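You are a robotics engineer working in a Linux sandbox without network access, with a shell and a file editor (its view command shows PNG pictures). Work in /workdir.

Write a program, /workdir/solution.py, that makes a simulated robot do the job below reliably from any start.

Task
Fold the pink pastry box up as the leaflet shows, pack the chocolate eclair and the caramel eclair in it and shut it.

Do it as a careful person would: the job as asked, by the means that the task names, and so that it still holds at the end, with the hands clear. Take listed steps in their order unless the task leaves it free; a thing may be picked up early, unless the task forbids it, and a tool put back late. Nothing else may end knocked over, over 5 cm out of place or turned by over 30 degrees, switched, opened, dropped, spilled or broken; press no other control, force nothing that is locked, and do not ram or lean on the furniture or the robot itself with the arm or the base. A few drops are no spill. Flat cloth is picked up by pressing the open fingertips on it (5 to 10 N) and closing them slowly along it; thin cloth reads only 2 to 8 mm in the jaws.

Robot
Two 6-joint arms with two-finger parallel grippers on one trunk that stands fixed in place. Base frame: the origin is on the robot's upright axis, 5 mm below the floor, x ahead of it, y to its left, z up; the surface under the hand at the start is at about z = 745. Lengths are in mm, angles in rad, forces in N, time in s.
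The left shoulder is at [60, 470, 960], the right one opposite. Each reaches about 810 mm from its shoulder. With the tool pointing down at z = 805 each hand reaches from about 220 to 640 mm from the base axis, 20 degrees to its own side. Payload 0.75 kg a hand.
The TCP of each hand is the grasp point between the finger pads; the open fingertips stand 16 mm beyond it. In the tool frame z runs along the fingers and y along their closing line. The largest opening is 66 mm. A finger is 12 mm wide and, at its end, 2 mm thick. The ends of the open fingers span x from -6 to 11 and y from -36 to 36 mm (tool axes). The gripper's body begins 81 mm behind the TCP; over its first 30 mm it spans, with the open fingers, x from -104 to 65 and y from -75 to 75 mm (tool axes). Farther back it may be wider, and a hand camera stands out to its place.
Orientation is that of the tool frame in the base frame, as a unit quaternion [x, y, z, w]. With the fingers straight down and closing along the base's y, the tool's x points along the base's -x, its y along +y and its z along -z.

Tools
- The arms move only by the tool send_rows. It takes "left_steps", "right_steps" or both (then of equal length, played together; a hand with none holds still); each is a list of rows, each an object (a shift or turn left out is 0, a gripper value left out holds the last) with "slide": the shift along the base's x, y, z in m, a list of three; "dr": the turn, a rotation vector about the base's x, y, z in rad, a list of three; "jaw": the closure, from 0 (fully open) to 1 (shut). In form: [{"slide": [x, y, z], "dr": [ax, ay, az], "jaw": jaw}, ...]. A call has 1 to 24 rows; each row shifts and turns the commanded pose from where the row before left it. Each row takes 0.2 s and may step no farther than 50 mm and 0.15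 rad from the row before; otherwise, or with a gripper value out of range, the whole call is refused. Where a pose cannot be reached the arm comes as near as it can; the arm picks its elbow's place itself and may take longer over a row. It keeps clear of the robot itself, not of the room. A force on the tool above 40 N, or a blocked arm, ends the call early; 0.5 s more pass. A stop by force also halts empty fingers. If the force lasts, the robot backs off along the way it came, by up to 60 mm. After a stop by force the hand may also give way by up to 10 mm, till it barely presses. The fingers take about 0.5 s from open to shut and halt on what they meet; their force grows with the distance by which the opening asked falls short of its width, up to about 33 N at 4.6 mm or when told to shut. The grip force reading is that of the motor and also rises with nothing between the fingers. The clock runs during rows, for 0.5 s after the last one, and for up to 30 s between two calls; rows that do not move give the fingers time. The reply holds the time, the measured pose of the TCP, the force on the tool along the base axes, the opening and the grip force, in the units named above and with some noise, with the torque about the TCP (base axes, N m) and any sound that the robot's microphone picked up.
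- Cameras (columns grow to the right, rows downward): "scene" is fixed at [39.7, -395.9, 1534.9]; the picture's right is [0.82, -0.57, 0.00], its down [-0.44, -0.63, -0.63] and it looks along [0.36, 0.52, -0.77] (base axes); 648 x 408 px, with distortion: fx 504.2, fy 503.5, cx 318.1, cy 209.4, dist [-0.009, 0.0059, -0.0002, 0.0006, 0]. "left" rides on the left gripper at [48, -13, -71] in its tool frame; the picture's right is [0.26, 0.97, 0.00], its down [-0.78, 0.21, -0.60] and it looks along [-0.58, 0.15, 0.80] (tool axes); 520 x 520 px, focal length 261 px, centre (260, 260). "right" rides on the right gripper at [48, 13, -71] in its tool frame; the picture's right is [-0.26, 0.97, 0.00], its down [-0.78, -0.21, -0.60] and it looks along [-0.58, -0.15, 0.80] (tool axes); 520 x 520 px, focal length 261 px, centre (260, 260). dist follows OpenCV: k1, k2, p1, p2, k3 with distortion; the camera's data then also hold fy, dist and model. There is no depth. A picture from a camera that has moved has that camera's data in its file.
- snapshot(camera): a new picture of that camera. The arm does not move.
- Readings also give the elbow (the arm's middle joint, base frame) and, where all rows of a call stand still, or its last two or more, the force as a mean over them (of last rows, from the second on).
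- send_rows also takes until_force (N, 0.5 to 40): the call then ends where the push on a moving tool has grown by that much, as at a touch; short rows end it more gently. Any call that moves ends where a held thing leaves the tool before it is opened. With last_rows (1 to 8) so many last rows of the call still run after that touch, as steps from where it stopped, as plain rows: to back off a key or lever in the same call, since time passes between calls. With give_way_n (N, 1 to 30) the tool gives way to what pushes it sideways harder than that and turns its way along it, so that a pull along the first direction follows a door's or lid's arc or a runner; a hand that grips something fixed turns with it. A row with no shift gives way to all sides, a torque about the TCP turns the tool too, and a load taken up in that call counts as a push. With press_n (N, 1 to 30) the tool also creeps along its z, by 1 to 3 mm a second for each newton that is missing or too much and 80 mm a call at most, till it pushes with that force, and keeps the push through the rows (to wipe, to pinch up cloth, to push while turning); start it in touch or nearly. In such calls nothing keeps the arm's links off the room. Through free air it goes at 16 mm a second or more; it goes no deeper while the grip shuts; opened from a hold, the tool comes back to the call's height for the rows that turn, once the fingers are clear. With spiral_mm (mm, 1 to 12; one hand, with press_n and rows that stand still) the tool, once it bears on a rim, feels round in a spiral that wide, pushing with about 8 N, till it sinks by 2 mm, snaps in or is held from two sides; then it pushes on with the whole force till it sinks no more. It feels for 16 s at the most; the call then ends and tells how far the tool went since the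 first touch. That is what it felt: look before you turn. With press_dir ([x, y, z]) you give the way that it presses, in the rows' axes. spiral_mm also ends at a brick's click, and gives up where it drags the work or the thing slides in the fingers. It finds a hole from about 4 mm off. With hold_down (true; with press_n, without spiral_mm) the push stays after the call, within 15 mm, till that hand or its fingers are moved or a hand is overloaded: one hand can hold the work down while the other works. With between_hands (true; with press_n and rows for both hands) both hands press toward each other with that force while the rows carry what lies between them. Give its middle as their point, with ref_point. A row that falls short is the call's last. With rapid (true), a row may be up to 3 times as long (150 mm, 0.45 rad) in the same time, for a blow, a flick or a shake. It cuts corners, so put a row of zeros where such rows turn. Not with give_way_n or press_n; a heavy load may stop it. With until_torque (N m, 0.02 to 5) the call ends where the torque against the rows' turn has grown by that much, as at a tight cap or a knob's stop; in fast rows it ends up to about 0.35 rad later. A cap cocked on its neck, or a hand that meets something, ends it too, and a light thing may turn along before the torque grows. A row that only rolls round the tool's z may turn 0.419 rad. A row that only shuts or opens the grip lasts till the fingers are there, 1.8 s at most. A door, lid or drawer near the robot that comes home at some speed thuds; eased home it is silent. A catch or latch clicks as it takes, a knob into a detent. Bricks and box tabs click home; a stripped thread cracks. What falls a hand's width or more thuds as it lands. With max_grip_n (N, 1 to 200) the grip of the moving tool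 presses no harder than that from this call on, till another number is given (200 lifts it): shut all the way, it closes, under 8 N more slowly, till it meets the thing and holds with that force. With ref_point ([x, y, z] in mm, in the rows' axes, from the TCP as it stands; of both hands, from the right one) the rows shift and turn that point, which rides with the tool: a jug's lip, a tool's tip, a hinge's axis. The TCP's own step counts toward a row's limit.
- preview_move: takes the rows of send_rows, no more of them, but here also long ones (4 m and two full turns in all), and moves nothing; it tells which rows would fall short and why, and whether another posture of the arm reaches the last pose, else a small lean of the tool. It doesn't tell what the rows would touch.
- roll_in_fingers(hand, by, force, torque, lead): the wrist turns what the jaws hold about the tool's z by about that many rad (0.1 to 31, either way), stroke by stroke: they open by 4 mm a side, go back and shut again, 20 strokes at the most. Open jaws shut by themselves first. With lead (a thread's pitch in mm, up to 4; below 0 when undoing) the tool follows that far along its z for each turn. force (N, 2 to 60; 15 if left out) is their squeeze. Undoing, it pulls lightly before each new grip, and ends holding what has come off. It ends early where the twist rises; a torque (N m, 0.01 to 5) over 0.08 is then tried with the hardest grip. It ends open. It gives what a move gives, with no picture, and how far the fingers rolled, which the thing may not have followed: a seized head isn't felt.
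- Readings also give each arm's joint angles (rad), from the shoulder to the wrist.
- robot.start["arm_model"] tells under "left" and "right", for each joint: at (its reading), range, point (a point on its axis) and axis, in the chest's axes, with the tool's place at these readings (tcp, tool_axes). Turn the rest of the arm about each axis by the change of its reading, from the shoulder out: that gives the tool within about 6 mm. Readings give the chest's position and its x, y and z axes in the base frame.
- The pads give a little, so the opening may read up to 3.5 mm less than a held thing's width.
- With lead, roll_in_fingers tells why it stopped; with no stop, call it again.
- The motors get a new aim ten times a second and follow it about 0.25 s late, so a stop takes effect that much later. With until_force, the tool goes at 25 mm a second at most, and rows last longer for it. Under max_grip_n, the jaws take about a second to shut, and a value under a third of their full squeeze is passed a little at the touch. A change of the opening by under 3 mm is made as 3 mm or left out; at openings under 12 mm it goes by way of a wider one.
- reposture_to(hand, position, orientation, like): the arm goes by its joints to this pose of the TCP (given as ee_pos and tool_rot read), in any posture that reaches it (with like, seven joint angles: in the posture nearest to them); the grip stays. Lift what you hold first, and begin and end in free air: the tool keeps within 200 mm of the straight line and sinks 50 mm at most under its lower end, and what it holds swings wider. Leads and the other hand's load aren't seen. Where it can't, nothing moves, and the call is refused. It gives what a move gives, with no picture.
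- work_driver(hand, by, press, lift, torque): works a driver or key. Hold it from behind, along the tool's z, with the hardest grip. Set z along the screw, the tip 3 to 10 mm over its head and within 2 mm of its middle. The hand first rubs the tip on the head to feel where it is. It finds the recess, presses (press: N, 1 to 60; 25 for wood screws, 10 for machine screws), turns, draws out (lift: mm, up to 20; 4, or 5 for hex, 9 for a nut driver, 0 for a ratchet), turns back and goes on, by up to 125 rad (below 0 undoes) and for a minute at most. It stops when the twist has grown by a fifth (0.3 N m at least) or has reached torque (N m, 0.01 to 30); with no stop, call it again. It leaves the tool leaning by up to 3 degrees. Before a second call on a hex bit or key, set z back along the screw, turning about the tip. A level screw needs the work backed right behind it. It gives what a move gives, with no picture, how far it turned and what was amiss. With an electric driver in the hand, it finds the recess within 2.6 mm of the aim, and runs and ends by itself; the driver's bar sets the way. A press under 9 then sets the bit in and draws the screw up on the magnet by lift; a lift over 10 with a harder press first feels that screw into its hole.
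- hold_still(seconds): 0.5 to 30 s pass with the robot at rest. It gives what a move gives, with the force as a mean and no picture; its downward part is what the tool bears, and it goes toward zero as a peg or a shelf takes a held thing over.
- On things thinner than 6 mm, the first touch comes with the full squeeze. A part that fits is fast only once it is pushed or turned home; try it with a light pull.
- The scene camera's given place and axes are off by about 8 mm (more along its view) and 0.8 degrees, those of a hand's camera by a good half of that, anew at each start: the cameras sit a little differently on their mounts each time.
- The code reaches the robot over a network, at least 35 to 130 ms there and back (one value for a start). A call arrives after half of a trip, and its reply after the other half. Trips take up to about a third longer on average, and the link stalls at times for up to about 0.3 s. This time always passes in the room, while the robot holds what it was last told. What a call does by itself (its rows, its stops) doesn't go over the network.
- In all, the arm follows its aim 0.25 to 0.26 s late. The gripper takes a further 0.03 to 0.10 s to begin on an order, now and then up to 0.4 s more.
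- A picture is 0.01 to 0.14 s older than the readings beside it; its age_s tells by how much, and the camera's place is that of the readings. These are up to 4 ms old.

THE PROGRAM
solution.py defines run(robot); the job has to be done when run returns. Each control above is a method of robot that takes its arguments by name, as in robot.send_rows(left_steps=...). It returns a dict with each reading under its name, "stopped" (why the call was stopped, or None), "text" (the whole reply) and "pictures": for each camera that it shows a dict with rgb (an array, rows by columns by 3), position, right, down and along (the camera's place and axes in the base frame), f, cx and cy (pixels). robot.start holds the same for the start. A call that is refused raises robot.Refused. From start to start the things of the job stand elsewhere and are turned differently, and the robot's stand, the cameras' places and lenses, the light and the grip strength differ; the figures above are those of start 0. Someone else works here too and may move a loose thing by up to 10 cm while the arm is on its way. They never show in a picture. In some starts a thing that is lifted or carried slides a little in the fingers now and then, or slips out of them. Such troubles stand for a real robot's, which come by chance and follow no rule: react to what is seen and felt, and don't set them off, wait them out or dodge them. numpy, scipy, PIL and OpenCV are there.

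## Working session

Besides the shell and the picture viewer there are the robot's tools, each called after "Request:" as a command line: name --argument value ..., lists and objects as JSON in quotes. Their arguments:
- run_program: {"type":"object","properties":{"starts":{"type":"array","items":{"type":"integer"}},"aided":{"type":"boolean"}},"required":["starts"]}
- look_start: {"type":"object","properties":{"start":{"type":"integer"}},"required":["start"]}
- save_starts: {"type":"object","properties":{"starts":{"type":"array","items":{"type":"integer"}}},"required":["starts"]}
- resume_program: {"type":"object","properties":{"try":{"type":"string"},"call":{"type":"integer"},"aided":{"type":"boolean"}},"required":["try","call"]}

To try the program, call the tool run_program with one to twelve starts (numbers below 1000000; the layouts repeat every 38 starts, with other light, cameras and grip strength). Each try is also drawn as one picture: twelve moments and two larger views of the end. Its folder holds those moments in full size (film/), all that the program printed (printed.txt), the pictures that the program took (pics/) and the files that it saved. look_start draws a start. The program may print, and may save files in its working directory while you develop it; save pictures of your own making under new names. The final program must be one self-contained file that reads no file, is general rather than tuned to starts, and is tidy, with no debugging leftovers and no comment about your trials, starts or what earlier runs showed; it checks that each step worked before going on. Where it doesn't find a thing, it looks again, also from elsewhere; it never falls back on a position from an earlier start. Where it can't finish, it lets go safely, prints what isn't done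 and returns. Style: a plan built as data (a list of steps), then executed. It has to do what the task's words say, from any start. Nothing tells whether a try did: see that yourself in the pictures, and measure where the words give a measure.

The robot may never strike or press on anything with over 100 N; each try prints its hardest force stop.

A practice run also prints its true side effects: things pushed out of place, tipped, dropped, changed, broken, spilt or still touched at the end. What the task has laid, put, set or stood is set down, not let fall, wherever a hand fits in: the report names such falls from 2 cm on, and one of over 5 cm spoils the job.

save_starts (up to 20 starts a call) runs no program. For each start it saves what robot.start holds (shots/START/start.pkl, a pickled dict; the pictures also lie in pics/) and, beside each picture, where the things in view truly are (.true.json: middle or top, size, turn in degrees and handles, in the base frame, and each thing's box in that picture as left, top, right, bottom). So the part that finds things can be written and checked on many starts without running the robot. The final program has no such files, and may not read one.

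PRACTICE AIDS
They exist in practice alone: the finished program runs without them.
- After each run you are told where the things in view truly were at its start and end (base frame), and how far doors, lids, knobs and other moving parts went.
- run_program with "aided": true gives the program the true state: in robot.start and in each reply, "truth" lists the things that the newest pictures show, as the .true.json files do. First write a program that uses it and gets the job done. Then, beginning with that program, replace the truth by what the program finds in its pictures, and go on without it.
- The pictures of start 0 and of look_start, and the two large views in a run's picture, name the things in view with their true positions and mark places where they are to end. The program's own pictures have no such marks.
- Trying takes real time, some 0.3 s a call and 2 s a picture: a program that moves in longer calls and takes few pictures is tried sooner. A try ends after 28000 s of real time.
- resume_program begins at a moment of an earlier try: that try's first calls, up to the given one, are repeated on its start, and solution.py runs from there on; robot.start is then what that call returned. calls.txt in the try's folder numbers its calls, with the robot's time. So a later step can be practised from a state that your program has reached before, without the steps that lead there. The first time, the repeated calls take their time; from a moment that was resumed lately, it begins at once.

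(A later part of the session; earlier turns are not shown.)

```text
truly, at the end (base frame, mm): pink pastry box right wall top middle [382.0, -88.0, 799.0], turned to 90.3 degrees (shut 90.0, open 0.0); pink pastry box right outer wall middle [382.0, -91.0, 771.0], turned to 89.5 degrees (shut 90.0, open 0.0); pink pastry box right lid wing middle [383.0, -79.0, 776.0], turned to 92.2 degrees (shut 90.0, open 0.0); pink pastry box right inner wall middle [382.0, -84.0, 772.0], turned to 88.9 degrees (shut 90.0, open 0.0); pink pastry box lid middle [385.0, -8.0, 796.0], turned to 91.4 degrees (shut 90.0, open 0.0); pink pastry box left wall top middle [386.0, 72.0, 799.0], turned to 87.3 degrees (shut 90.0, open 0.0); white eclair tray middle [424.0, -352.0, 746.0], turned 32.0 degrees; pink pastry box front wall middle [332.0, -7.0, 771.0], turned to 89.2 degrees (shut 90.0, open 0.0); pink pastry box tuck flap middle [335.0, -7.0, 770.0], turned to 88.1 degrees (shut 90.0, open 0.0); pink pastry box left outer wall middle [387.0, 76.0, 771.0], turned to 89.5 degrees (shut 90.0, open 0.0); pink pastry box left inner wall middle [386.0, 68.0, 772.0], turned to 91.9 degrees (shut 90.0, open 0.0); pink pastry box left lid wing middle [387.0, 63.0, 776.0], turned to 94.2 degrees (shut 90.0, open 0.0); pink pastry box back wall middle [435.0, -9.0, 771.0], turned to 91.2 degrees (shut 90.0, open 0.0)
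truly, parts that move: pink pastry box right outer wall turns from 90 (shut) to 0 (open) degrees: -0 at the start, -0 to 90.5 on the way, 89.5 at the end; pink pastry box front wall turns from 90 (shut) to 0 (open) degrees: 0 at the start, 0 to 89.9 on the way, 89.2 at the end; pink pastry box back wall turns from 90 (shut) to 0 (open) degrees: -0 at the start, -0 to 149.4 on the way, 91.2 at the end; pink pastry box right front ear turns from 90 (shut) to 0 (open) degrees: -0 at the start, -8.4 to 157.5 on the way, 89.4 at the end; pink pastry box right back ear turns from 90 (shut) to 0 (open) degrees: 0 at the start, -32.1 to 145.2 on the way, 89.4 at the end; pink pastry box right wall top turns from 90 (shut) to 0 (open) degrees: -0 at the start, -0.1 to 98.4 on the way, 90.3 at the end; pink pastry box right inner wall turns from 90 (shut) to 0 (open) degrees: -0 at the start, -0 to 107.2 on the way, 88.9 at the end; pink pastry box left outer wall turns from 90 (shut) to 0 (open) degrees: -0 at the start, -0 to 90.5 on the way, 89.5 at the end

start 234: the program ran to its end; ended at 1042 s after 536 calls; force stops 0; side effects: none; picture: runs/070_start234/film.png
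truly, at the start (base frame, mm): pink pastry box middle [287.0, 50.0, 744.0], turned -61.0 degrees; chocolate eclair middle [368.0, -307.0, 760.0], turned -48.0 degrees; pink pastry box inside top [290.0, 52.0, 746.0], turned -61.0 degrees; caramel eclair middle [314.0, -360.0, 760.0], turned -44.0 degrees; pink pastry box back wall middle [356.0, 89.0, 744.0], turned to -0.0 degrees (shut 90.0, open 0.0); pink pastry box right back ear middle [405.0, -1.0, 744.0], turned to 0.0 degrees (shut 90.0, open 0.0); white eclair tray middle [341.0, -334.0, 747.0], turned -136.0 degrees; pink pastry box right outer wall middle [341.0, -46.0, 744.0], turned to -0.0 degrees (shut 90.0, open 0.0); pink pastry box lid middle [423.0, 127.0, 744.0], turned to -0.0 degrees (shut 90.0, open 0.0); pink pastry box right lid wing middle [469.0, 47.0, 744.0], turned to 0.0 degrees (shut 90.0, open 0.0); pink pastry box right wall top middle [356.0, -73.0, 744.0], turned to -0.0 degrees (shut 90.0, open 0.0); pink pastry box left back ear middle [304.0, 178.0, 744.0], turned to 0.0 degrees (shut 90.0, open 0.0); pink pastry box front wall middle [218.0, 12.0, 744.0], turned to 0.0 degrees (shut 90.0, open 0.0); pink pastry box left outer wall middle [232.0, 147.0, 744.0], turned to -0.0 degrees (shut 90.0, open 0.0); pink pastry box right front ear middle [269.0, -77.0, 744.0], turned to -0.0 degrees (shut 90.0, open 0.0); pink pastry box right inner wall middle [371.0, -99.0, 744.0], turned to -0.0 degrees (shut 90.0, open 0.0)
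truly, at the end (base frame, mm): pink pastry box right wall top middle [385.0, -78.0, 800.0], turned to 87.5 degrees (shut 90.0, open 0.0); pink pastry box right outer wall middle [385.0, -82.0, 772.0], turned to 89.5 degrees (shut 90.0, open 0.0); pink pastry box right lid wing middle [386.0, -69.0, 777.0], turned to 93.3 degrees (shut 90.0, open 0.0); pink pastry box right inner wall middle [385.0, -74.0, 773.0], turned to 91.8 degrees (shut 90.0, open 0.0); white eclair tray middle [342.0, -338.0, 747.0], turned -136.0 degrees; pink pastry box lid middle [383.0, 2.0, 797.0], turned to 91.5 degrees (shut 90.0, open 0.0); pink pastry box left wall top middle [379.0, 82.0, 800.0], turned to 89.9 degrees (shut 90.0, open 0.0); pink pastry box front wall middle [330.0, 0.0, 772.0], turned to 89.3 degrees (shut 90.0, open 0.0); pink pastry box tuck flap middle [333.0, 0.0, 771.0], turned to 88.1 degrees (shut 90.0, open 0.0); pink pastry box left outer wall middle [379.0, 85.0, 772.0], turned to 89.5 degrees (shut 90.0, open 0.0); pink pastry box left inner wall middle [380.0, 78.0, 773.0], turned to 89.4 degrees (shut 90.0, open 0.0); pink pastry box left lid wing middle [381.0, 72.0, 777.0], turned to 95.6 degrees (shut 90.0, open 0.0); pink pastry box back wall middle [433.0, 4.0, 772.0], turned to 91.2 degrees (shut 90.0, open 0.0); leaflet middle [650.0, 124.0, 876.0], turned -80.0 degrees
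truly, parts that move: pink pastry box back wall turns from 90 (shut) to 0 (open) degrees: -0 at the start, -0 to 148.4 on the way, 91.2 at the end; pink pastry box right back ear turns from 90 (shut) to 0 (open) degrees: 0 at the start, -28 to 146 on the way, 89.4 at the end; pink pastry box right outer wall turns from 90 (shut) to 0 (open) degrees: -0 at the start, -0 to 90.5 on the way, 89.5 at the end; pink pastry box lid turns from 90 (shut) to 0 (open) degrees: -0 at the start, -46.8 to 91.5 on the way, 91.5 at the end; pink pastry box right lid wing turns from 90 (shut) to 0 (open) degrees: 0 at the start, 0 to 172 on the way, 93.3 at the end; pink pastry box right wall top turns from 90 (shut) to 0 (open) degrees: -0 at the start, -0 to 88.3 on the way, 87.5 at the end; pink pastry box left back ear turns from 90 (shut) to 0 (open) degrees: 0 at the start, -28 to 147.4 on the way, 89.4 at the end; pink pastry box front wall turns from 90 (shut) to 0 (open) degrees: 0 at the start, 0 to 89.6 on the way, 89.3 at the end

start 235: the program ran to its end; ended at 982 s after 515 calls; force stops 0; side effects: none; picture: runs/070_start235/film.png
truly, at the start (base frame, mm): pink pastry box middle [315.0, -3.0, 744.0], turned -94.0 degrees; chocolate eclair middle [449.0, -349.0, 759.0], turned 171.0 degrees; pink pastry box inside top [319.0, -3.0, 746.0], turned -94.0 degrees; caramel eclair middle [458.0, -273.0, 759.0], turned 175.0 degrees; pink pastry box back wall middle [394.0, -9.0, 744.0], turned to -0.0 degrees (shut 90.0, open 0.0); pink pastry box left back ear middle [400.0, 93.0, 744.0], turned to 0.0 degrees (shut 90.0, open 0.0); pink pastry box left outer wall middle [324.0, 108.0, 744.0], turned to -0.0 degrees (shut 90.0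, open 0.0); pink pastry box left wall top middle [326.0, 138.0, 744.0], turned to -0.0 degrees (shut 90.0, open 0.0); pink pastry box front wall middle [237.0, 3.0, 744.0], turned to 0.0 degrees (shut 90.0, open 0.0); pink pastry box lid middle [472.0, -15.0, 744.0], turned to -0.0 degrees (shut 90.0, open 0.0); pink pastry box left front ear middle [246.0, 105.0, 744.0], turned to -0.0 degrees (shut 90.0, open 0.0); pink pastry box left lid wing middle [479.0, 77.0, 744.0], turned to 0.0 degrees (shut 90.0, open 0.0); pink pastry box left inner wall middle [328.0, 168.0, 744.0], turned to -0.0 degrees (shut 90.0, open 0.0); pink pastry box right back ear middle [385.0, -111.0, 744.0], turned to 0.0 degrees (shut 90.0, open 0.0); pink pastry box right outer wall middle [307.0, -114.0, 744.0], turned to -0.0 degrees (shut 90.0, open 0.0); pink pastry box right lid wing middle [465.0, -106.0, 744.0], turned to 0.0 degrees (shut 90.0, open 0.0)
truly, at the end (base frame, mm): pink pastry box right wall top middle [383.0, -88.0, 799.0], turned to 90.1 degrees (shut 90.0, open 0.0); pink pastry box right outer wall middle [383.0, -91.0, 772.0], turned to 89.5 degrees (shut 90.0, open 0.0); pink pastry box right lid wing middle [383.0, -79.0, 777.0], turned to 92.9 degrees (shut 90.0, open 0.0); pink pastry box right inner wall middle [383.0, -84.0, 772.0], turned to 89.1 degrees (shut 90.0, open 0.0); pink pastry box lid middle [383.0, -8.0, 797.0], turned to 91.5 degrees (shut 90.0, open 0.0); pink pastry box left wall top middle [382.0, 73.0, 799.0], turned to 90.3 degrees (shut 90.0, open 0.0); white eclair tray middle [454.0, -311.0, 747.0], turned 83.0 degrees; pink pastry box front wall middle [331.0, -8.0, 771.0], turned to 89.3 degrees (shut 90.0, open 0.0); pink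 pastry box tuck flap middle [334.0, -8.0, 770.0], turned to 88.1 degrees (shut 90.0, open 0.0); pink pastry box left outer wall middle [382.0, 76.0, 772.0], turned to 89.5 degrees (shut 90.0, open 0.0); pink pastry box left inner wall middle [382.0, 69.0, 772.0], turned to 89.0 degrees (shut 90.0, open 0.0); pink pastry box left lid wing middle [383.0, 63.0, 777.0], turned to 93.9 degrees (shut 90.0, open 0.0); pink pastry box back wall middle [433.0, -7.0, 772.0], turned to 91.2 degrees (shut 90.0, open 0.0)
truly, parts that move: pink pastry box back wall turns from 90 (shut) to 0 (open) degrees: -0 at the start, -0 to 153.6 on the way, 91.2 at the end; pink pastry box left back ear turns from 90 (shut) to 0 (open) degrees: 0 at the start, -47.8 to 149.9 on the way, 89.4 at the end; pink pastry box left outer wall turns from 90 (shut) to 0 (open) degrees: -0 at the start, -0 to 90.5 on the way, 89.5 at the end; pink pastry box left wall top turns from 90 (shut) to 0 (open) degrees: -0 at the start, -0 to 98.3 on the way, 90.3 at the end; pink pastry box front wall turns from 90 (shut) to 0 (open) degrees: 0 at the start, 0 to 90 on the way, 89.3 at the end; pink pastry box lid turns from 90 (shut) to 0 (open) degrees: -0 at the start, -52.5 to 91.5 on the way, 91.5 at the end; pink pastry box left front ear turns from 90 (shut) to 0 (open) degrees: -0 at the start, -0 to 158.7 on the way, 89.4 at the end; pink pastry box left lid wing turns from 90 (shut) to 0 (open) degrees: 0 at the start, -11.7 to 172 on the way, 93.9 at the end

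start 236: the program ran to its end; ended at 936 s after 502 calls; force stops 0; side effects: none; picture: runs/070_start236/film.png
truly, at the start (base frame, mm): pink pastry box middle [335.0, 127.0, 741.0], turned -89.0 degrees; chocolate eclair middle [365.0, -299.0, 757.0], turned 164.0 degrees; pink pastry box inside top [339.0, 127.0, 743.0], turned -89.0 degrees; caramel eclair middle [383.0, -226.0, 757.0], turned 168.0 degrees; pink pastry box front wall middle [256.0, 126.0, 741.0], turned to 0.0 degrees (shut 90.0, open 0.0); pink pastry box back wall middle [414.0, 128.0, 741.0], turned to -0.0 degrees (shut 90.0, open 0.0); pink pastry box left outer wall middle [333.0, 238.0, 741.0], turned to -0.0 degrees (shut 90.0, open 0.0); pink pastry box right outer wall middle [336.0, 16.0, 741.0], turned to -0.0 degrees (shut 90.0, open 0.0); pink pastry box left front ear middle [255.0, 228.0, 741.0], turned to -0.0 degrees (shut 90.0, open 0.0); pink pastry box right front ear middle [258.0, 24.0, 741.0], turned to -0.0 degrees (shut 90.0, open 0.0); pink pastry box left back ear middle [411.0, 231.0, 741.0], turned to 0.0 degrees (shut 90.0, open 0.0); pink pastry box right back ear middle [414.0, 26.0, 741.0], turned to 0.0 degrees (shut 90.0, open 0.0); pink pastry box left wall top middle [332.0, 269.0, 741.0], turned to -0.0 degrees (shut 90.0, open 0.0); pink pastry box right wall top middle [337.0, -15.0, 741.0], turned to -0.0 degrees (shut 90.0, open 0.0); pink pastry box lid middle [491.0, 129.0, 741.0], turned to -0.0 degrees (shut 90.0, open 0.0); white eclair tray middle [374.0, -262.0, 744.0], turned 76.0 degrees
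truly, at the end (base frame, mm): pink pastry box right wall top middle [388.0, -83.0, 797.0], turned to 90.1 degrees (shut 90.0, open 0.0); white eclair tray middle [374.0, -262.0, 744.0], turned 76.0 degrees; pink pastry box right outer wall middle [388.0, -86.0, 769.0], turned to 89.5 degrees (shut 90.0, open 0.0); pink pastry box right lid wing middle [389.0, -73.0, 774.0], turned to 94.1 degrees (shut 90.0, open 0.0); pink pastry box right inner wall middle [388.0, -79.0, 770.0], turned to 89.1 degrees (shut 90.0, open 0.0); pink pastry box lid middle [387.0, -3.0, 794.0], turned to 91.4 degrees (shut 90.0, open 0.0); pink pastry box left wall top middle [386.0, 77.0, 797.0], turned to 90.0 degrees (shut 90.0, open 0.0); pink pastry box front wall middle [335.0, -4.0, 769.0], turned to 89.2 degrees (shut 90.0, open 0.0); pink pastry box tuck flap middle [338.0, -3.0, 768.0], turned to 88.1 degrees (shut 90.0, open 0.0); pink pastry box left outer wall middle [386.0, 81.0, 769.0], turned to 89.5 degrees (shut 90.0, open 0.0); pink pastry box left inner wall middle [386.0, 73.0, 770.0], turned to 89.3 degrees (shut 90.0, open 0.0); pink pastry box left lid wing middle [387.0, 68.0, 774.0], turned to 92.9 degrees (shut 90.0, open 0.0); pink pastry box back wall middle [438.0, -2.0, 769.0], turned to 91.2 degrees (shut 90.0, open 0.0); leaflet middle [702.0, 174.0, 873.0], turned -95.0 degrees
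truly, parts that move: pink pastry box front wall turns from 90 (shut) to 0 (open) degrees: 0 at the start, 0 to 90.5 on the way, 89.2 at the end; pink pastry box back wall turns from 90 (shut) to 0 (open) degrees: -0 at the start, -0 to 148.5 on the way, 91.2 at the end; pink pastry box left outer wall turns from 90 (shut) to 0 (open) degrees: -0 at the start, -0 to 90.5 on the way, 89.5 at the end; pink pastry box right outer wall turns from 90 (shut) to 0 (open) degrees: -0 at the start, -0 to 90.5 on the way, 89.5 at the end; pink pastry box left front ear turns from 90 (shut) to 0 (open) degrees: -0 at the start, -0 to 154.1 on the way, 89.4 at the end; pink pastry box right front ear turns from 90 (shut) to 0 (open) degrees: -0 at the start, -4.2 to 157.3 on the way, 89.4 at the end; pink pastry box left back ear turns from 90 (shut) to 0 (open) degrees: 0 at the start, -28.4 to 147.5 on the way, 89.4 at the end; pink pastry box right back ear turns from 90 (shut) to 0 (open) degrees: 0 at the start, -28.4 to 145.8 on the way, 89.4 at the end

start 237: the program ran to its end; ended at 1030 s after 538 calls; force stops 0; side effects: none; picture: runs/070_start237/film.png
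truly, at the start (base frame, mm): pink pastry box middle [315.0, 76.0, 732.0], turned -109.0 degrees; chocolate eclair middle [531.0, -178.0, 748.0], turned 28.0 degrees; pink pastry box inside top [319.0, 75.0, 734.0], turned -109.0 degrees; caramel eclair middle [569.0, -244.0, 747.0], turned 32.0 degrees; pink pastry box back wall middle [390.0, 51.0, 732.0], turned to -0.0 degrees (shut 90.0, open 0.0); pink pastry box left outer wall middle [351.0, 181.0, 732.0], turned to -0.0 degrees (shut 90.0, open 0.0); pink pastry box left back ear middle [422.0, 148.0, 732.0], turned to 0.0 degrees (shut 90.0, open 0.0); pink pastry box front wall middle [241.0, 102.0, 732.0], turned to 0.0 degrees (shut 90.0, open 0.0); pink pastry box left wall top middle [361.0, 211.0, 732.0], turned to -0.0 degrees (shut 90.0, open 0.0); pink pastry box left front ear middle [275.0, 198.0, 732.0], turned to -0.0 degrees (shut 90.0, open 0.0); pink pastry box right outer wall middle [279.0, -29.0, 732.0], turned to -0.0 degrees (shut 90.0, open 0.0); pink pastry box right back ear middle [355.0, -46.0, 732.0], turned to 0.0 degrees (shut 90.0, open 0.0); pink pastry box lid middle [463.0, 26.0, 732.0], turned to -0.0 degrees (shut 90.0, open 0.0); pink pastry box left inner wall middle [371.0, 239.0, 732.0], turned to -0.0 degrees (shut 90.0, open 0.0); pink pastry box left lid wing middle [493.0, 112.0, 732.0], turned to 0.0 degrees (shut 90.0, open 0.0); pink pastry box right front ear middle [209.0, 5.0, 732.0], turned to -0.0 degrees (shut 90.0, open 0.0)
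truly, at the end (base frame, mm): pink pastry box right wall top middle [374.0, -88.0, 787.0], turned to 90.5 degrees (shut 90.0, open 0.0); pink pastry box right outer wall middle [374.0, -91.0, 760.0], turned to 89.5 degrees (shut 90.0, open 0.0); pink pastry box right lid wing middle [375.0, -78.0, 765.0], turned to 94.4 degrees (shut 90.0, open 0.0); pink pastry box right inner wall middle [374.0, -84.0, 761.0], turned to 88.8 degrees (shut 90.0, open 0.0); pink pastry box lid middle [377.0, -7.0, 785.0], turned to 91.5 degrees (shut 90.0, open 0.0); pink pastry box left wall top middle [378.0, 73.0, 787.0], turned to 90.1 degrees (shut 90.0, open 0.0); pink pastry box front wall middle [324.0, -6.0, 759.0], turned to 89.3 degrees (shut 90.0, open 0.0); pink pastry box tuck flap middle [327.0, -6.0, 759.0], turned to 88.1 degrees (shut 90.0, open 0.0); pink pastry box left outer wall middle [378.0, 76.0, 760.0], turned to 89.5 degrees (shut 90.0, open 0.0); pink pastry box left inner wall middle [378.0, 69.0, 761.0], turned to 89.2 degrees (shut 90.0, open 0.0); pink pastry box left lid wing middle [379.0, 63.0, 765.0], turned to 94.5 degrees (shut 90.0, open 0.0); pink pastry box back wall middle [427.0, -9.0, 760.0], turned to 91.2 degrees (shut 90.0, open 0.0); white eclair tray middle [551.0, -206.0, 735.0], turned -60.0 degrees; leaflet middle [716.0, 201.0, 863.0], turned -84.0 degrees
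truly, parts that move: pink pastry box back wall turns from 90 (shut) to 0 (open) degrees: -0 at the start, -0 to 149.7 on the way, 91.2 at the end; pink pastry box left outer wall turns from 90 (shut) to 0 (open) degrees: -0 at the start, -0 to 90.5 on the way, 89.5 at the end; pink pastry box left back ear turns from 90 (shut) to 0 (open) degrees: 0 at the start, -33.3 to 148.5 on the way, 89.4 at the end; pink pastry box front wall turns from 90 (shut) to 0 (open) degrees: 0 at the start, 0 to 90 on the way, 89.3 at the end; pink pastry box left wall top turns from 90 (shut) to 0 (open) degrees: -0 at the start, -0 to 97.4 on the way, 90.1 at the end; pink pastry box left front ear turns from 90 (shut) to 0 (open) degrees: -0 at the start, -0 to 156.9 on the way, 89.4 at the end; pink pastry box right outer wall turns from 90 (shut) to 0 (open) degrees: -0 at the start, -0 to 90.5 on the way, 89.5 at the end; pink pastry box right back ear turns from 90 (shut) to 0 (open) degrees: 0 at the start, -33.3 to 149.4 on the way, 89.4 at the end

start 238: the program ran to its end; ended at 1043 s after 533 calls; force stops 0; side effects: none; picture: runs/070_start238/film.png
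truly, at the start (base frame, mm): pink pastry box middle [372.0, 142.0, 734.0], turned -129.0 degrees; chocolate eclair middle [352.0, -242.0, 750.0], turned 94.0 degrees; pink pastry box inside top [375.0, 139.0, 736.0], turned -129.0 degrees; caramel eclair middle [428.0, -234.0, 749.0], turned 98.0 degrees; white eclair tray middle [390.0, -238.0, 737.0], turned 6.0 degrees; pink pastry box front wall middle [311.0, 191.0, 734.0], turned to 0.0 degrees (shut 90.0, open 0.0); pink pastry box right outer wall middle [302.0, 55.0, 734.0], turned to -0.0 degrees (shut 90.0, open 0.0); pink pastry box right front ear middle [247.0, 111.0, 734.0], turned to -0.0 degrees (shut 90.0, open 0.0); pink pastry box right lid wing middle [436.0, -29.0, 734.0], turned to 0.0 degrees (shut 90.0, open 0.0); pink pastry box right wall top middle [282.0, 31.0, 734.0], turned to -0.0 degrees (shut 90.0, open 0.0); pink pastry box back wall middle [433.0, 92.0, 734.0], turned to -0.0 degrees (shut 90.0, open 0.0); pink pastry box right back ear middle [368.0, 13.0, 734.0], turned to 0.0 degrees (shut 90.0, open 0.0); pink pastry box right inner wall middle [264.0, 8.0, 734.0], turned to -0.0 degrees (shut 90.0, open 0.0); pink pastry box left front ear middle [376.0, 270.0, 734.0], turned to -0.0 degrees (shut 90.0, open 0.0); pink pastry box left outer wall middle [442.0, 228.0, 734.0], turned to -0.0 degrees (shut 90.0, open 0.0); pink pastry box left back ear middle [496.0, 172.0, 734.0], turned to 0.0 degrees (shut 90.0, open 0.0)
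truly, at the end (base frame, mm): pink pastry box right wall top middle [387.0, -80.0, 789.0], turned to 90.2 degrees (shut 90.0, open 0.0); white eclair tray middle [390.0, -238.0, 737.0], turned 6.0 degrees; pink pastry box right outer wall middle [387.0, -83.0, 762.0], turned to 89.5 degrees (shut 90.0, open 0.0); pink pastry box right lid wing middle [388.0, -69.0, 767.0], turned to 95.3 degrees (shut 90.0, open 0.0); pink pastry box right inner wall middle [387.0, -76.0, 763.0], turned to 89.1 degrees (shut 90.0, open 0.0); pink pastry box lid middle [386.0, 1.0, 787.0], turned to 91.5 degrees (shut 90.0, open 0.0); pink pastry box left wall top middle [384.0, 81.0, 790.0], turned to 88.9 degrees (shut 90.0, open 0.0); pink pastry box front wall middle [334.0, 0.0, 762.0], turned to 89.3 degrees (shut 90.0, open 0.0); pink pastry box tuck flap middle [337.0, 0.0, 761.0], turned to 88.0 degrees (shut 90.0, open 0.0); pink pastry box left outer wall middle [384.0, 84.0, 762.0], turned to 89.5 degrees (shut 90.0, open 0.0); pink pastry box left inner wall middle [384.0, 77.0, 763.0], turned to 90.4 degrees (shut 90.0, open 0.0); pink pastry box left lid wing middle [385.0, 72.0, 767.0], turned to 93.1 degrees (shut 90.0, open 0.0); pink pastry box back wall middle [436.0, 2.0, 762.0], turned to 91.2 degrees (shut 90.0, open 0.0)
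truly, parts that move: pink pastry box front wall turns from 90 (shut) to 0 (open) degrees: 0 at the start, 0 to 90.1 on the way, 89.3 at the end; pink pastry box right outer wall turns from 90 (shut) to 0 (open) degrees: -0 at the start, -0 to 90.5 on the way, 89.5 at the end; pink pastry box right front ear turns from 90 (shut) to 0 (open) degrees: -0 at the start, -10.2 to 155.3 on the way, 89.4 at the end; pink pastry box right lid wing turns from 90 (shut) to 0 (open) degrees: 0 at the start, 0 to 172 on the way, 95.3 at the end; pink pastry box right wall top turns from 90 (shut) to 0 (open) degrees: -0 at the start, -0.1 to 91.9 on the way, 90.2 at the end; pink pastry box back wall turns from 90 (shut) to 0 (open) degrees: -0 at the start, -0 to 151.8 on the way, 91.2 at the end; pink pastry box right back ear turns from 90 (shut) to 0 (open) degrees: 0 at the start, -41.5 to 156.9 on the way, 89.4 at the end; pink pastry box right inner wall turns from 90 (shut) to 0 (open) degrees: -0 at the start, -0 to 107.8 on the way, 89.1 at the end

start 239: the program ran to its end; ended at 1057 s after 540 calls; force stops 0; side effects: none; picture: runs/070_start239/film.png
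truly, at the start (base frame, mm): pink pastry box middle [326.0, 160.0, 742.0], turned -91.0 degrees; chocolate eclair middle [424.0, -129.0, 757.0], turned 16.0 degrees; pink pastry box inside top [330.0, 160.0, 743.0], turned -91.0 degrees; caramel eclair middle [448.0, -201.0, 757.0], turned 20.0 degrees; pink pastry box right inner wall middle [322.0, -11.0, 742.0], turned to -0.0 degrees (shut 90.0, open 0.0); white eclair tray middle [436.0, -165.0, 744.0], turned -72.0 degrees; pink pastry box back wall middle [405.0, 159.0, 742.0], turned to -0.0 degrees (shut 90.0, open 0.0); pink pastry box right wall top middle [323.0, 19.0, 742.0], turned to -0.0 degrees (shut 90.0, open 0.0); pink pastry box left back ear middle [405.0, 261.0, 742.0], turned to 0.0 degrees (shut 90.0, open 0.0); pink pastry box left outer wall middle [328.0, 271.0, 742.0], turned to -0.0 degrees (shut 90.0, open 0.0); pink pastry box left wall top middle [328.0, 302.0, 742.0], turned to -0.0 degrees (shut 90.0, open 0.0); pink pastry box right outer wall middle [323.0, 49.0, 742.0], turned to -0.0 degrees (shut 90.0, open 0.0); pink pastry box lid middle [482.0, 157.0, 742.0], turned to -0.0 degrees (shut 90.0, open 0.0); pink pastry box front wall middle [247.0, 162.0, 742.0], turned to 0.0 degrees (shut 90.0, open 0.0); pink pastry box left lid wing middle [484.0, 249.0, 742.0], turned to 0.0 degrees (shut 90.0, open 0.0); pink pastry box left front ear middle [250.0, 264.0, 742.0], turned to -0.0 degrees (shut 90.0, open 0.0)
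truly, at the end (base frame, mm): pink pastry box right wall top middle [377.0, -46.0, 797.0], turned to 89.9 degrees (shut 90.0, open 0.0); pink pastry box left wall top middle [381.0, 114.0, 797.0], turned to 90.0 degrees (shut 90.0, open 0.0); white eclair tray middle [437.0, -165.0, 744.0], turned -71.0 degrees; pink pastry box right outer wall middle [377.0, -50.0, 769.0], turned to 89.5 degrees (shut 90.0, open 0.0); pink pastry box right inner wall middle [377.0, -42.0, 770.0], turned to 89.3 degrees (shut 90.0, open 0.0); pink pastry box right lid wing middle [378.0, -36.0, 774.0], turned to 95.2 degrees (shut 90.0, open 0.0); pink pastry box left outer wall middle [381.0, 117.0, 769.0], turned to 89.5 degrees (shut 90.0, open 0.0); pink pastry box left lid wing middle [381.0, 105.0, 774.0], turned to 93.3 degrees (shut 90.0, open 0.0); pink pastry box lid middle [379.0, 34.0, 794.0], turned to 91.5 degrees (shut 90.0, open 0.0); pink pastry box front wall middle [327.0, 35.0, 769.0], turned to 89.3 degrees (shut 90.0, open 0.0); pink pastry box tuck flap middle [330.0, 35.0, 768.0], turned to 88.0 degrees (shut 90.0, open 0.0); pink pastry box back wall middle [430.0, 33.0, 769.0], turned to 91.2 degrees (shut 90.0, open 0.0)
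truly, parts that move: pink pastry box right inner wall turns from 90 (shut) to 0 (open) degrees: -0 at the start, -0 to 109.1 on the way, 89.3 at the end; pink pastry box back wall turns from 90 (shut) to 0 (open) degrees: -0 at the start, -0 to 150.9 on the way, 91.2 at the end; pink pastry box right wall top turns from 90 (shut) to 0 (open) degrees: -0 at the start, -0 to 92.2 on the way, 89.9 at the end; pink pastry box left back ear turns from 90 (shut) to 0 (open) degrees: 0 at the start, -37.5 to 149.5 on the way, 89.4 at the end; pink pastry box left outer wall turns from 90 (shut) to 0 (open) degrees: -0 at the start, -0 to 90.5 on the way, 89.5 at the end; pink pastry box left wall top turns from 90 (shut) to 0 (open) degrees: -0 at the start, -0 to 92.9 on the way, 90 at the end; pink pastry box right outer wall turns from 90 (shut) to 0 (open) degrees: -0 at the start, -0 to 90.5 on the way, 89.5 at the end; pink pastry box lid turns from 90 (shut) to 0 (open) degrees: -0 at the start, -49.2 to 91.5 on the way, 91.5 at the end
```

```bash
cd /workdir && ls && ls runs/070_start231 runs/070_start231/pics && cat runs/070_start231/printed.txt && cat src/j_pack.py
```

```text
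__pycache__
a0.txt
a1.txt
arr.py
arr2.py
cal.pkl
calls.py
dev.py
dev0.py
dry.py
ed.py
f1.txt
f2.txt
fake.py
feas.py
film.py
fing.pkl
fing.py
flat.pkl
flat.py
flat2.py
g1.pkl
g3.pkl
gl.py
gl2.py
hook.py
ideal.py
ids.pkl
jq.py
last.sh
lay.py
lg.sh
mc.py
mkcal.py
mont.py
old
ov.py
pics
prims.py
rect.py
res.sh
runs
shots
solution.py
src
start0
stub.sh
sub2.py
sumr.sh
sweep.py
t1.py
t2.py
t3.py
t4.py
top.py
trayset.pkl
trayset.py
trk.py
v
wrapfmt.py
runs/070_start231:
calls.txt
film
film.png
pics
printed.txt
solution.py

runs/070_start231/pics:
000_left.json
000_left.png
000_right.json
000_right.png
000_scene.json
000_scene.png
006_left.json
006_left.png
007_right.json
007_right.png
008_scene.json
008_scene.png
010_left.json
010_left.png
011_scene.json
011_scene.png
013_left.json
013_left.png
016_left.json
016_left.png
020_left.json
020_left.png
023_left.json
023_left.png
026_left.json
026_left.png
028_left.json
028_left.png
029_right.json
029_right.png
032_right.json
032_right.png
033_scene.json
033_scene.png
035_right.json
035_right.png
038_right.json
038_right.png
042_right.json
042_right.png
045_right.json
045_right.png
047_right.json
047_right.png
050_left.json
050_left.png
051_right.json
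051_right.png
052_scene.json
052_scene.png
055_right.json
055_right.png
056_scene.json
056_scene.png
058_right.json
058_right.png
061_right.json
061_right.png
063_right.json
063_right.png
066_right.json
066_right.png
069_right.json
069_right.png
078_right.json
078_right.png
089_left.json
089_left.png
090_right.json
090_right.png
091_scene.json
091_scene.png
099_left.json
099_left.png
100_right.json
100_right.png
101_scene.json
101_scene.png
108_left.json
108_left.png
109_right.json
109_right.png
110_scene.json
110_scene.png
112_left.json
112_left.png
113_scene.json
113_scene.png
115_left.json
115_left.png
117_left.json
117_left.png
121_left.json
121_left.png
123_left.json
123_left.png
125_left.json
125_left.png
129_left.json
129_left.png
130_right.json
130_right.png
132_right.json
132_right.png
133_scene.json
133_scene.png
135_right.json
135_right.png
137_right.json
137_right.png
141_right.json
141_right.png
143_right.json
143_right.png
145_right.json
145_right.png
149_left.json
149_left.png
150_right.json
150_right.png
151_scene.json
151_scene.png
156_left.json
156_left.png
157_right.json
157_right.png
158_scene.json
158_scene.png
166_left.json
166_left.png
167_right.json
167_right.png
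168_scene.json
168_scene.png
172_left.json
172_left.png
173_right.json
173_right.png
174_scene.json
174_scene.png
200_left.json
200_left.png
201_right.json
201_right.png
202_scene.json
202_scene.png
206_left.json
206_left.png
207_right.json
207_right.png
208_scene.json
208_scene.png
216_left.json
216_left.png
217_right.json
217_right.png
218_scene.json
218_scene.png
234_left.json
234_left.png
235_right.json
235_right.png
236_scene.json
236_scene.png
246_left.json
246_left.png
247_right.json
247_right.png
248_scene.json
248_scene.png
258_left.json
258_left.png
259_right.json
259_right.png
260_scene.json
260_scene.png
270_left.json
270_left.png
271_right.json
271_right.png
272_scene.json
272_scene.png
279_left.json
279_left.png
280_right.json
280_right.png
281_scene.json
281_scene.png
289_left.json
289_left.png
290_right.json
290_right.png
291_scene.json
291_scene.png
299_left.json
299_left.png
300_right.json
300_right.png
301_scene.json
301_scene.png
303_left.json
303_left.png
304_right.json
304_right.png
305_scene.json
305_scene.png
336_left.json
336_left.png
337_right.json
337_right.png
338_scene.json
338_scene.png
347_left.json
347_left.png
348_right.json
348_right.png
349_scene.json
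349_scene.png
351_left.json
351_left.png
352_right.json
352_right.png
353_scene.json
353_scene.png
384_left.json
384_left.png
385_right.json
385_right.png
386_scene.json
386_scene.png
394_left.json
394_left.png
395_right.json
395_right.png
396_scene.json
396_scene.png
398_right.json
398_right.png
405_left.json
405_left.png
406_right.json
406_right.png
407_scene.json
407_scene.png
414_left.json
414_left.png
415_right.json
415_right.png
416_scene.json
416_scene.png
421_left.json
421_left.png
422_right.json
422_right.png
423_scene.json
423_scene.png
424_left.json
424_left.png
425_right.json
425_right.png
426_scene.json
426_scene.png
427_right.json
427_right.png
429_left.json
429_left.png
430_right.json
430_right.png
431_scene.json
431_scene.png
432_right.json
432_right.png
434_right.json
434_right.png
435_scene.json
435_scene.png
437_right.json
437_right.png
439_right.json
439_right.png
440_scene.json
440_scene.png
442_right.json
442_right.png
444_right.json
444_right.png
445_scene.json
445_scene.png
447_right.json
447_right.png
449_right.json
449_right.png
450_scene.json
450_scene.png
452_right.json
452_right.png
454_right.json
454_right.png
455_scene.json
455_scene.png
457_right.json
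457_right.png
459_right.json
459_right.png
460_scene.json
460_scene.png
462_right.json
462_right.png
469_left.json
469_left.png
470_right.json
470_right.png
471_scene.json
471_scene.png
474_left.json
474_left.png
475_right.json
475_right.png
476_scene.json
476_scene.png
477_left.json
477_left.png
478_right.json
478_right.png
479_scene.json
479_scene.png
480_right.json
480_right.png
482_left.json
482_left.png
483_right.json
483_right.png
484_scene.json
484_scene.png
485_right.json
485_right.png
487_right.json
487_right.png
488_scene.json
488_scene.png
490_right.json
490_right.png
492_right.json
492_right.png
493_scene.json
493_scene.png
495_right.json
495_right.png
497_right.json
497_right.png
498_scene.json
498_scene.png
500_right.json
500_right.png
502_right.json
502_right.png
503_scene.json
503_scene.png
505_right.json
505_right.png
507_right.json
507_right.png
508_scene.json
508_scene.png
510_right.json
510_right.png
512_right.json
512_right.png
513_scene.json
513_scene.png
515_right.json
515_right.png
522_left.json
522_left.png
523_right.json
523_right.png
524_scene.json
524_scene.png
527_left.json
527_left.png
528_right.json
528_right.png
529_scene.json
529_scene.png
Could not pack the chocolate eclair: the chocolate eclair is not in the fingers.
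Could not pack the chocolate eclair: the chocolate eclair cannot be made out.
Could not pack the chocolate eclair: the chocolate eclair cannot be made out.
Not done: pack the chocolate eclair; pack the caramel eclair; fold the lid's left wing; fold the lid's right wing; set the right wing square; fold the tuck flap; lower the lid; press the lid shut; put the tray back; take the hands away.


# ---------------------------------------------------------------- packing

GENTLE = 4
GRIPS = [pose((0, 0, 9 - ECLAIR[2] / 2), rot_y(np.radians(tilt)) @ axes_from(-UP, (1, 0, 0))) for tilt in (12, 22, 0)]
Berth = namedtuple("Berth", "y lean above")
Berth.__doc__ = "Where an eclair lies, by how many degrees the hand leans away from the lid, and the height of release."
REAR, FORE = Berth(25, 20, 5), Berth(-13, 0, 4)
ON_FLOOR = (CARD + ECLAIR[2] / 2) * UP


class Packer(Folder):
    """Takes the eclairs from the tray to the box."""

    def laid(self, kind):
        """The pose in the box at which an eclair is let go: the first one at the rear, the second one beside it."""
        y, lean, above = REAR if kind == KINDS[0] or self.packed.get(KINDS[0], 0) < 0 else FORE
        return pose(ON_FLOOR + (0, y, above), rot((np.radians(lean), 0, 0)))

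    def lies_in_box(self, kind):
        for anew in (False, True):
            self.look(RIGHT, LEFT, spread=8, anew=anew)
            found = find_eclair(self.view(RIGHT), kind, self.place @ pose(ON_FLOOR), 36)
            if found is not None and apart(found, self.place) < 60:
                self.packed[kind] = (inv(self.place) @ found)[1, 3]
                return True
        return False

    def choose_grip(self, kind, place, room=15):
        """The fingertips' pose round an eclair and the same in the eclair's frame, with the box at a place; or None."""
        box = box_points(place, self.angles)
        either_way = [slid(self.eclairs[kind], 0, 0, turn) for turn in (0, np.pi)]
        for T in sorted(either_way, key=lambda T: T[:3, 0] @ (T[:3, 3] - shoulder(RIGHT))):
            for grip in GRIPS:
                picks = [pose(up * UP) @ T @ grip for up in (0, 35, 70)]
                lays = [place @ self.laid(kind) @ pose(up * UP) @ grip for up in (0, 70)]
                if (all(self.can_reach(RIGHT, P, OPEN) for P in picks + lays)
                        and all(distance_to(hand_parts(RIGHT, P, OPEN), box).min() > room for P in picks)):
                    return picks[0], grip
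        return None

    def place_box_for(self, kind):
        """Has the box stand where the hand gets round the eclair and into the box; best where that holds for both."""
        shifts = sorted(block(range(-20, 61, 20), range(-20, 141, 20)), key=np.linalg.norm)
        places = [slid(self.places["wings"], x, y, 0) for x, y in shifts]
        places = [T for T in places if apart(T, self.place) > 22 and self.misfit(STAGES["wings"], T) < 8]
        for kinds, room in ((list(self.eclairs), 25), ([kind], 25), ([kind], 16)):
            for place in [self.place] + places:
                if all(self.choose_grip(k, place, room) for k in kinds):
                    return self.bring(place)
        raise Failure(f"the {kind} eclair is out of reach")

    def seek(self, kind):
        """Finds an eclair that has gone astray, if need be after sliding the box aside, which may hide it."""
        try:
            return self.locate_eclair(kind)
        except Failure:
            self.bring(slid(self.places["wings"], 0, min(self.place[1, 3] + 70, 160), 0))
            return self.locate_eclair(kind)

    def hover(self, kind):
        """Brings the open hand over an eclair, until a look from there shows it where expected; gives the grip."""
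        for _ in range(6):
            if kind not in self.eclairs:
                self.eclairs[kind] = self.seek(kind)
            choice = self.choose_grip(kind, self.place)
            if self.holding[LEFT] or not choice:
                self.place_box_for(kind)
                continue
            self.travel(RIGHT, pose(60 * UP) @ choice[0], OPEN,
                        [self.place @ self.laid(kind) @ pose(70 * UP) @ choice[1]])
            before, grip = choice[0] @ inv(choice[1]), choice[1]
            found = self.eclairs[kind] = find_eclair(self.view(RIGHT, hide_box=True), kind, before, 50)
            if found is None:
                del self.eclairs[kind]
            elif apart(found, before) < 8 and found[:3, 0] @ before[:3, 0] > 0.99:
                return grip
        raise Failure(f"the {kind} eclair cannot be made out")

    def check_load(self, kind):
        if not 22 < self.rig.gap(RIGHT) < 42:
            self.rig.loads[RIGHT] = []
            raise Failure(f"the {kind} eclair is not in the fingers")

    def pick_up(self, kind):
        grip = self.hover(kind)
        T = self.eclairs.pop(kind) @ grip
        spacing = min((abs((inv(T) @ other)[1, 3]) for other in self.eclairs.values() if apart(T, other) < 80),
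                      default=OPEN)
        self.rig.trace({RIGHT: [Key(pose(35 * UP) @ T, np.clip(spacing, 44, 56)), Key(T)]}, 50)
        self.rig.grip(RIGHT, 0, GENTLE)
        self.rig.wait(0.6)
        self.rig.loads[RIGHT] = [Solid(apply(inv(grip), block(*np.outer(ECLAIR, (-0.5, 0.5)))))]
        self.rig.trace({RIGHT: [Key(pose(40 * UP) @ T)]})
        return T, grip

    def release_at(self, T, up):
        """Lowers what the right hand holds to a pose, opens a little and leaves by the same way."""
        self.rig.trace({RIGHT: [Key(pose(20 * up) @ T)]}, 50)
        self.rig.trace({RIGHT: [Key(T)]}, 25)
        self.rig.grip(RIGHT, self.rig.gap(RIGHT) + 6, GENTLE)
        self.rig.loads[RIGHT] = []
        self.rig.wait(0.6)
        self.rig.trace({RIGHT: [Key(pose(70 * up) @ T)]}, 50)

    def carry_over(self, kind):
        """Takes an eclair from where it lies to its berth; it goes back if the way there fails."""
        source, grip = self.pick_up(kind)
        above = self.laid(kind) @ pose(70 * UP) @ grip
        try:
            self.check_load(kind)
            self.reach(RIGHT, above, 0)
            before = self.place
            self.glance()
            if apart(self.place, before) > 8:
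                self.reach(RIGHT, above, 0)
            self.check_load(kind)
        except Failure:
            if self.rig.loads[RIGHT]:
                self.travel(RIGHT, pose(40 * UP) @ source, 0)
                self.release_at(source, UP)
            raise
        berth = self.place @ self.laid(kind)
        self.release_at(berth @ grip, berth[:3, 2])
        self.go(RIGHT, Key(pose((0, -15, 100)) @ grip))
        self.rig.grip(RIGHT, OPEN, 200)

    def pack(self, kind):
        """An eclair that has slipped out of the fingers is looked for in the box first."""
        if kind in self.eclairs or not self.lies_in_box(kind):
            self.carry_over(kind)
            if not self.lies_in_box(kind):
                raise Failure(f"the {kind} eclair does not lie in the box")
```

```bash
cd /workdir && cat src/k_plan.py && cat stub.sh && tail -60 runs/070_start231/calls.txt
```

```text
# ---------------------------------------------------------------- the plan

Step = namedtuple("Step", "name action arguments", defaults=((),))
ATTEMPTS = 3
PLAN = [
    Step("find the flat box", Packer.find_blank),
    Step("calibrate the arms on it", Packer.survey, (VANTAGES[0],)),
    Step("find the tray and the free part of the table", Packer.map_table),
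    Step("make room between the arms", Packer.make_room),
    Step("slide the flat box between the arms", Packer.slide_blank),
    Step("calibrate the arms there", Packer.survey, (VANTAGES[1],)),
    Step("fold up the back wall", Packer.raise_back),
    Step("fold up the front wall", Packer.raise_front),
    Step("fold in the right back ear", Packer.fold_ear, (RIGHT, "back")),
    Step("fold in the right front ear", Packer.fold_ear, (RIGHT, "front")),
    Step("fold in the left front ear", Packer.fold_ear, (LEFT, "front")),
    Step("fold in the left back ear", Packer.fold_ear, (LEFT, "back")),
    Step("set the back wall upright", Packer.straighten_back, (LEFT,)),
    Step("fold and lock the left side", Packer.fold_side, (LEFT,)),
    Step("fold and lock the right side", Packer.fold_side, (RIGHT,)),
    Step("pack the chocolate eclair", Packer.pack, ("chocolate",)),
    Step("pack the caramel eclair", Packer.pack, ("caramel",)),
    Step("fold the lid's left wing", Packer.fold_wing, (LEFT,)),
    Step("fold the lid's right wing", Packer.fold_wing, (RIGHT,)),
    Step("set the right wing square", Packer.square_wing, (RIGHT,)),
    Step("fold the tuck flap", Packer.fold_flap),
    Step("lower the lid", Packer.swing_lid),
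    Step("press the lid shut", Packer.press_lid),
    Step("put the tray back", Packer.return_tray),
    Step("take the hands away", Packer.withdraw),
]


def attempt(packer, action, *arguments):
    """Runs an action, which checks its own result; gives what went wrong, or None."""
    try:
        action(packer, *arguments)
    except (Failure, packer.robot.Refused) as trouble:
        return trouble


def recover(packer):
    """Takes the hands off after a mishap and finds out how the box stands now."""
    packer.doubts = {name: max(doubt, 12) for name, doubt in packer.doubts.items()}
    surveyed = (Packer.release, Packer.glance, Packer.withdraw, Packer.find_box_again)
    for action in surveyed if packer.surveys else (Packer.withdraw, Packer.find_blank):
        attempt(packer, action)


def run(robot):
    packer = Packer(robot)
    for number, step in enumerate(PLAN):
        for _ in range(ATTEMPTS):
            trouble = attempt(packer, step.action, *step.arguments)
            if trouble is None:
                break
            print(f"Could not {step.name}: {trouble}.")
            recover(packer)
        else:
            print("Not done: " + "; ".join(step.name for step in PLAN[number:]) + ".")
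            return
#!/bin/sh
# usage: stub.sh "until=5, tries=2"
printf 'import sys; sys.path.insert(0,"/workdir")\nimport dev\ndef run(robot): dev.dev_run(robot,%s)\n' "$1" > /workdir/solution.py
435 817.1 s snapshot
436 817.2 s snapshot
437 820.6 s send_rows
438 823.4 s send_rows
439 823.5 s snapshot
440 823.8 s snapshot
441 824.0 s snapshot
442 824.5 s snapshot
443 824.6 s snapshot
444 824.8 s snapshot
445 825.2 s snapshot
446 828.0 s send_rows
447 828.2 s snapshot
448 828.3 s snapshot
449 828.5 s snapshot
450 828.9 s snapshot
451 831.6 s send_rows
452 831.7 s snapshot
453 831.8 s snapshot
454 836.0 s send_rows
455 836.2 s snapshot
456 839.3 s send_rows
457 839.4 s snapshot
458 839.6 s snapshot
459 843.8 s send_rows
460 843.9 s snapshot
461 847.2 s send_rows
462 847.4 s snapshot
463 847.5 s snapshot
464 851.8 s send_rows
465 851.9 s snapshot
466 855.0 s send_rows
467 855.1 s snapshot
468 855.3 s snapshot
469 859.6 s send_rows
470 859.7 s snapshot
471 862.9 s send_rows
472 863.0 s snapshot
473 863.1 s snapshot
474 867.5 s send_rows
475 867.6 s snapshot
476 870.8 s send_rows
477 870.9 s snapshot
478 871.0 s snapshot
479 875.4 s send_rows
480 875.5 s snapshot
481 876.5 s send_rows
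482 878.6 s send_rows
483 879.4 s send_rows
484 880.2 s send_rows
485 882.3 s send_rows
486 883.1 s send_rows
487 883.2 s snapshot
488 883.4 s snapshot
489 883.5 s snapshot
490 887.1 s send_rows
491 889.9 s send_rows
492 890.1 s snapshot
493 890.2 s snapshot
494 890.4 s snapshot
```

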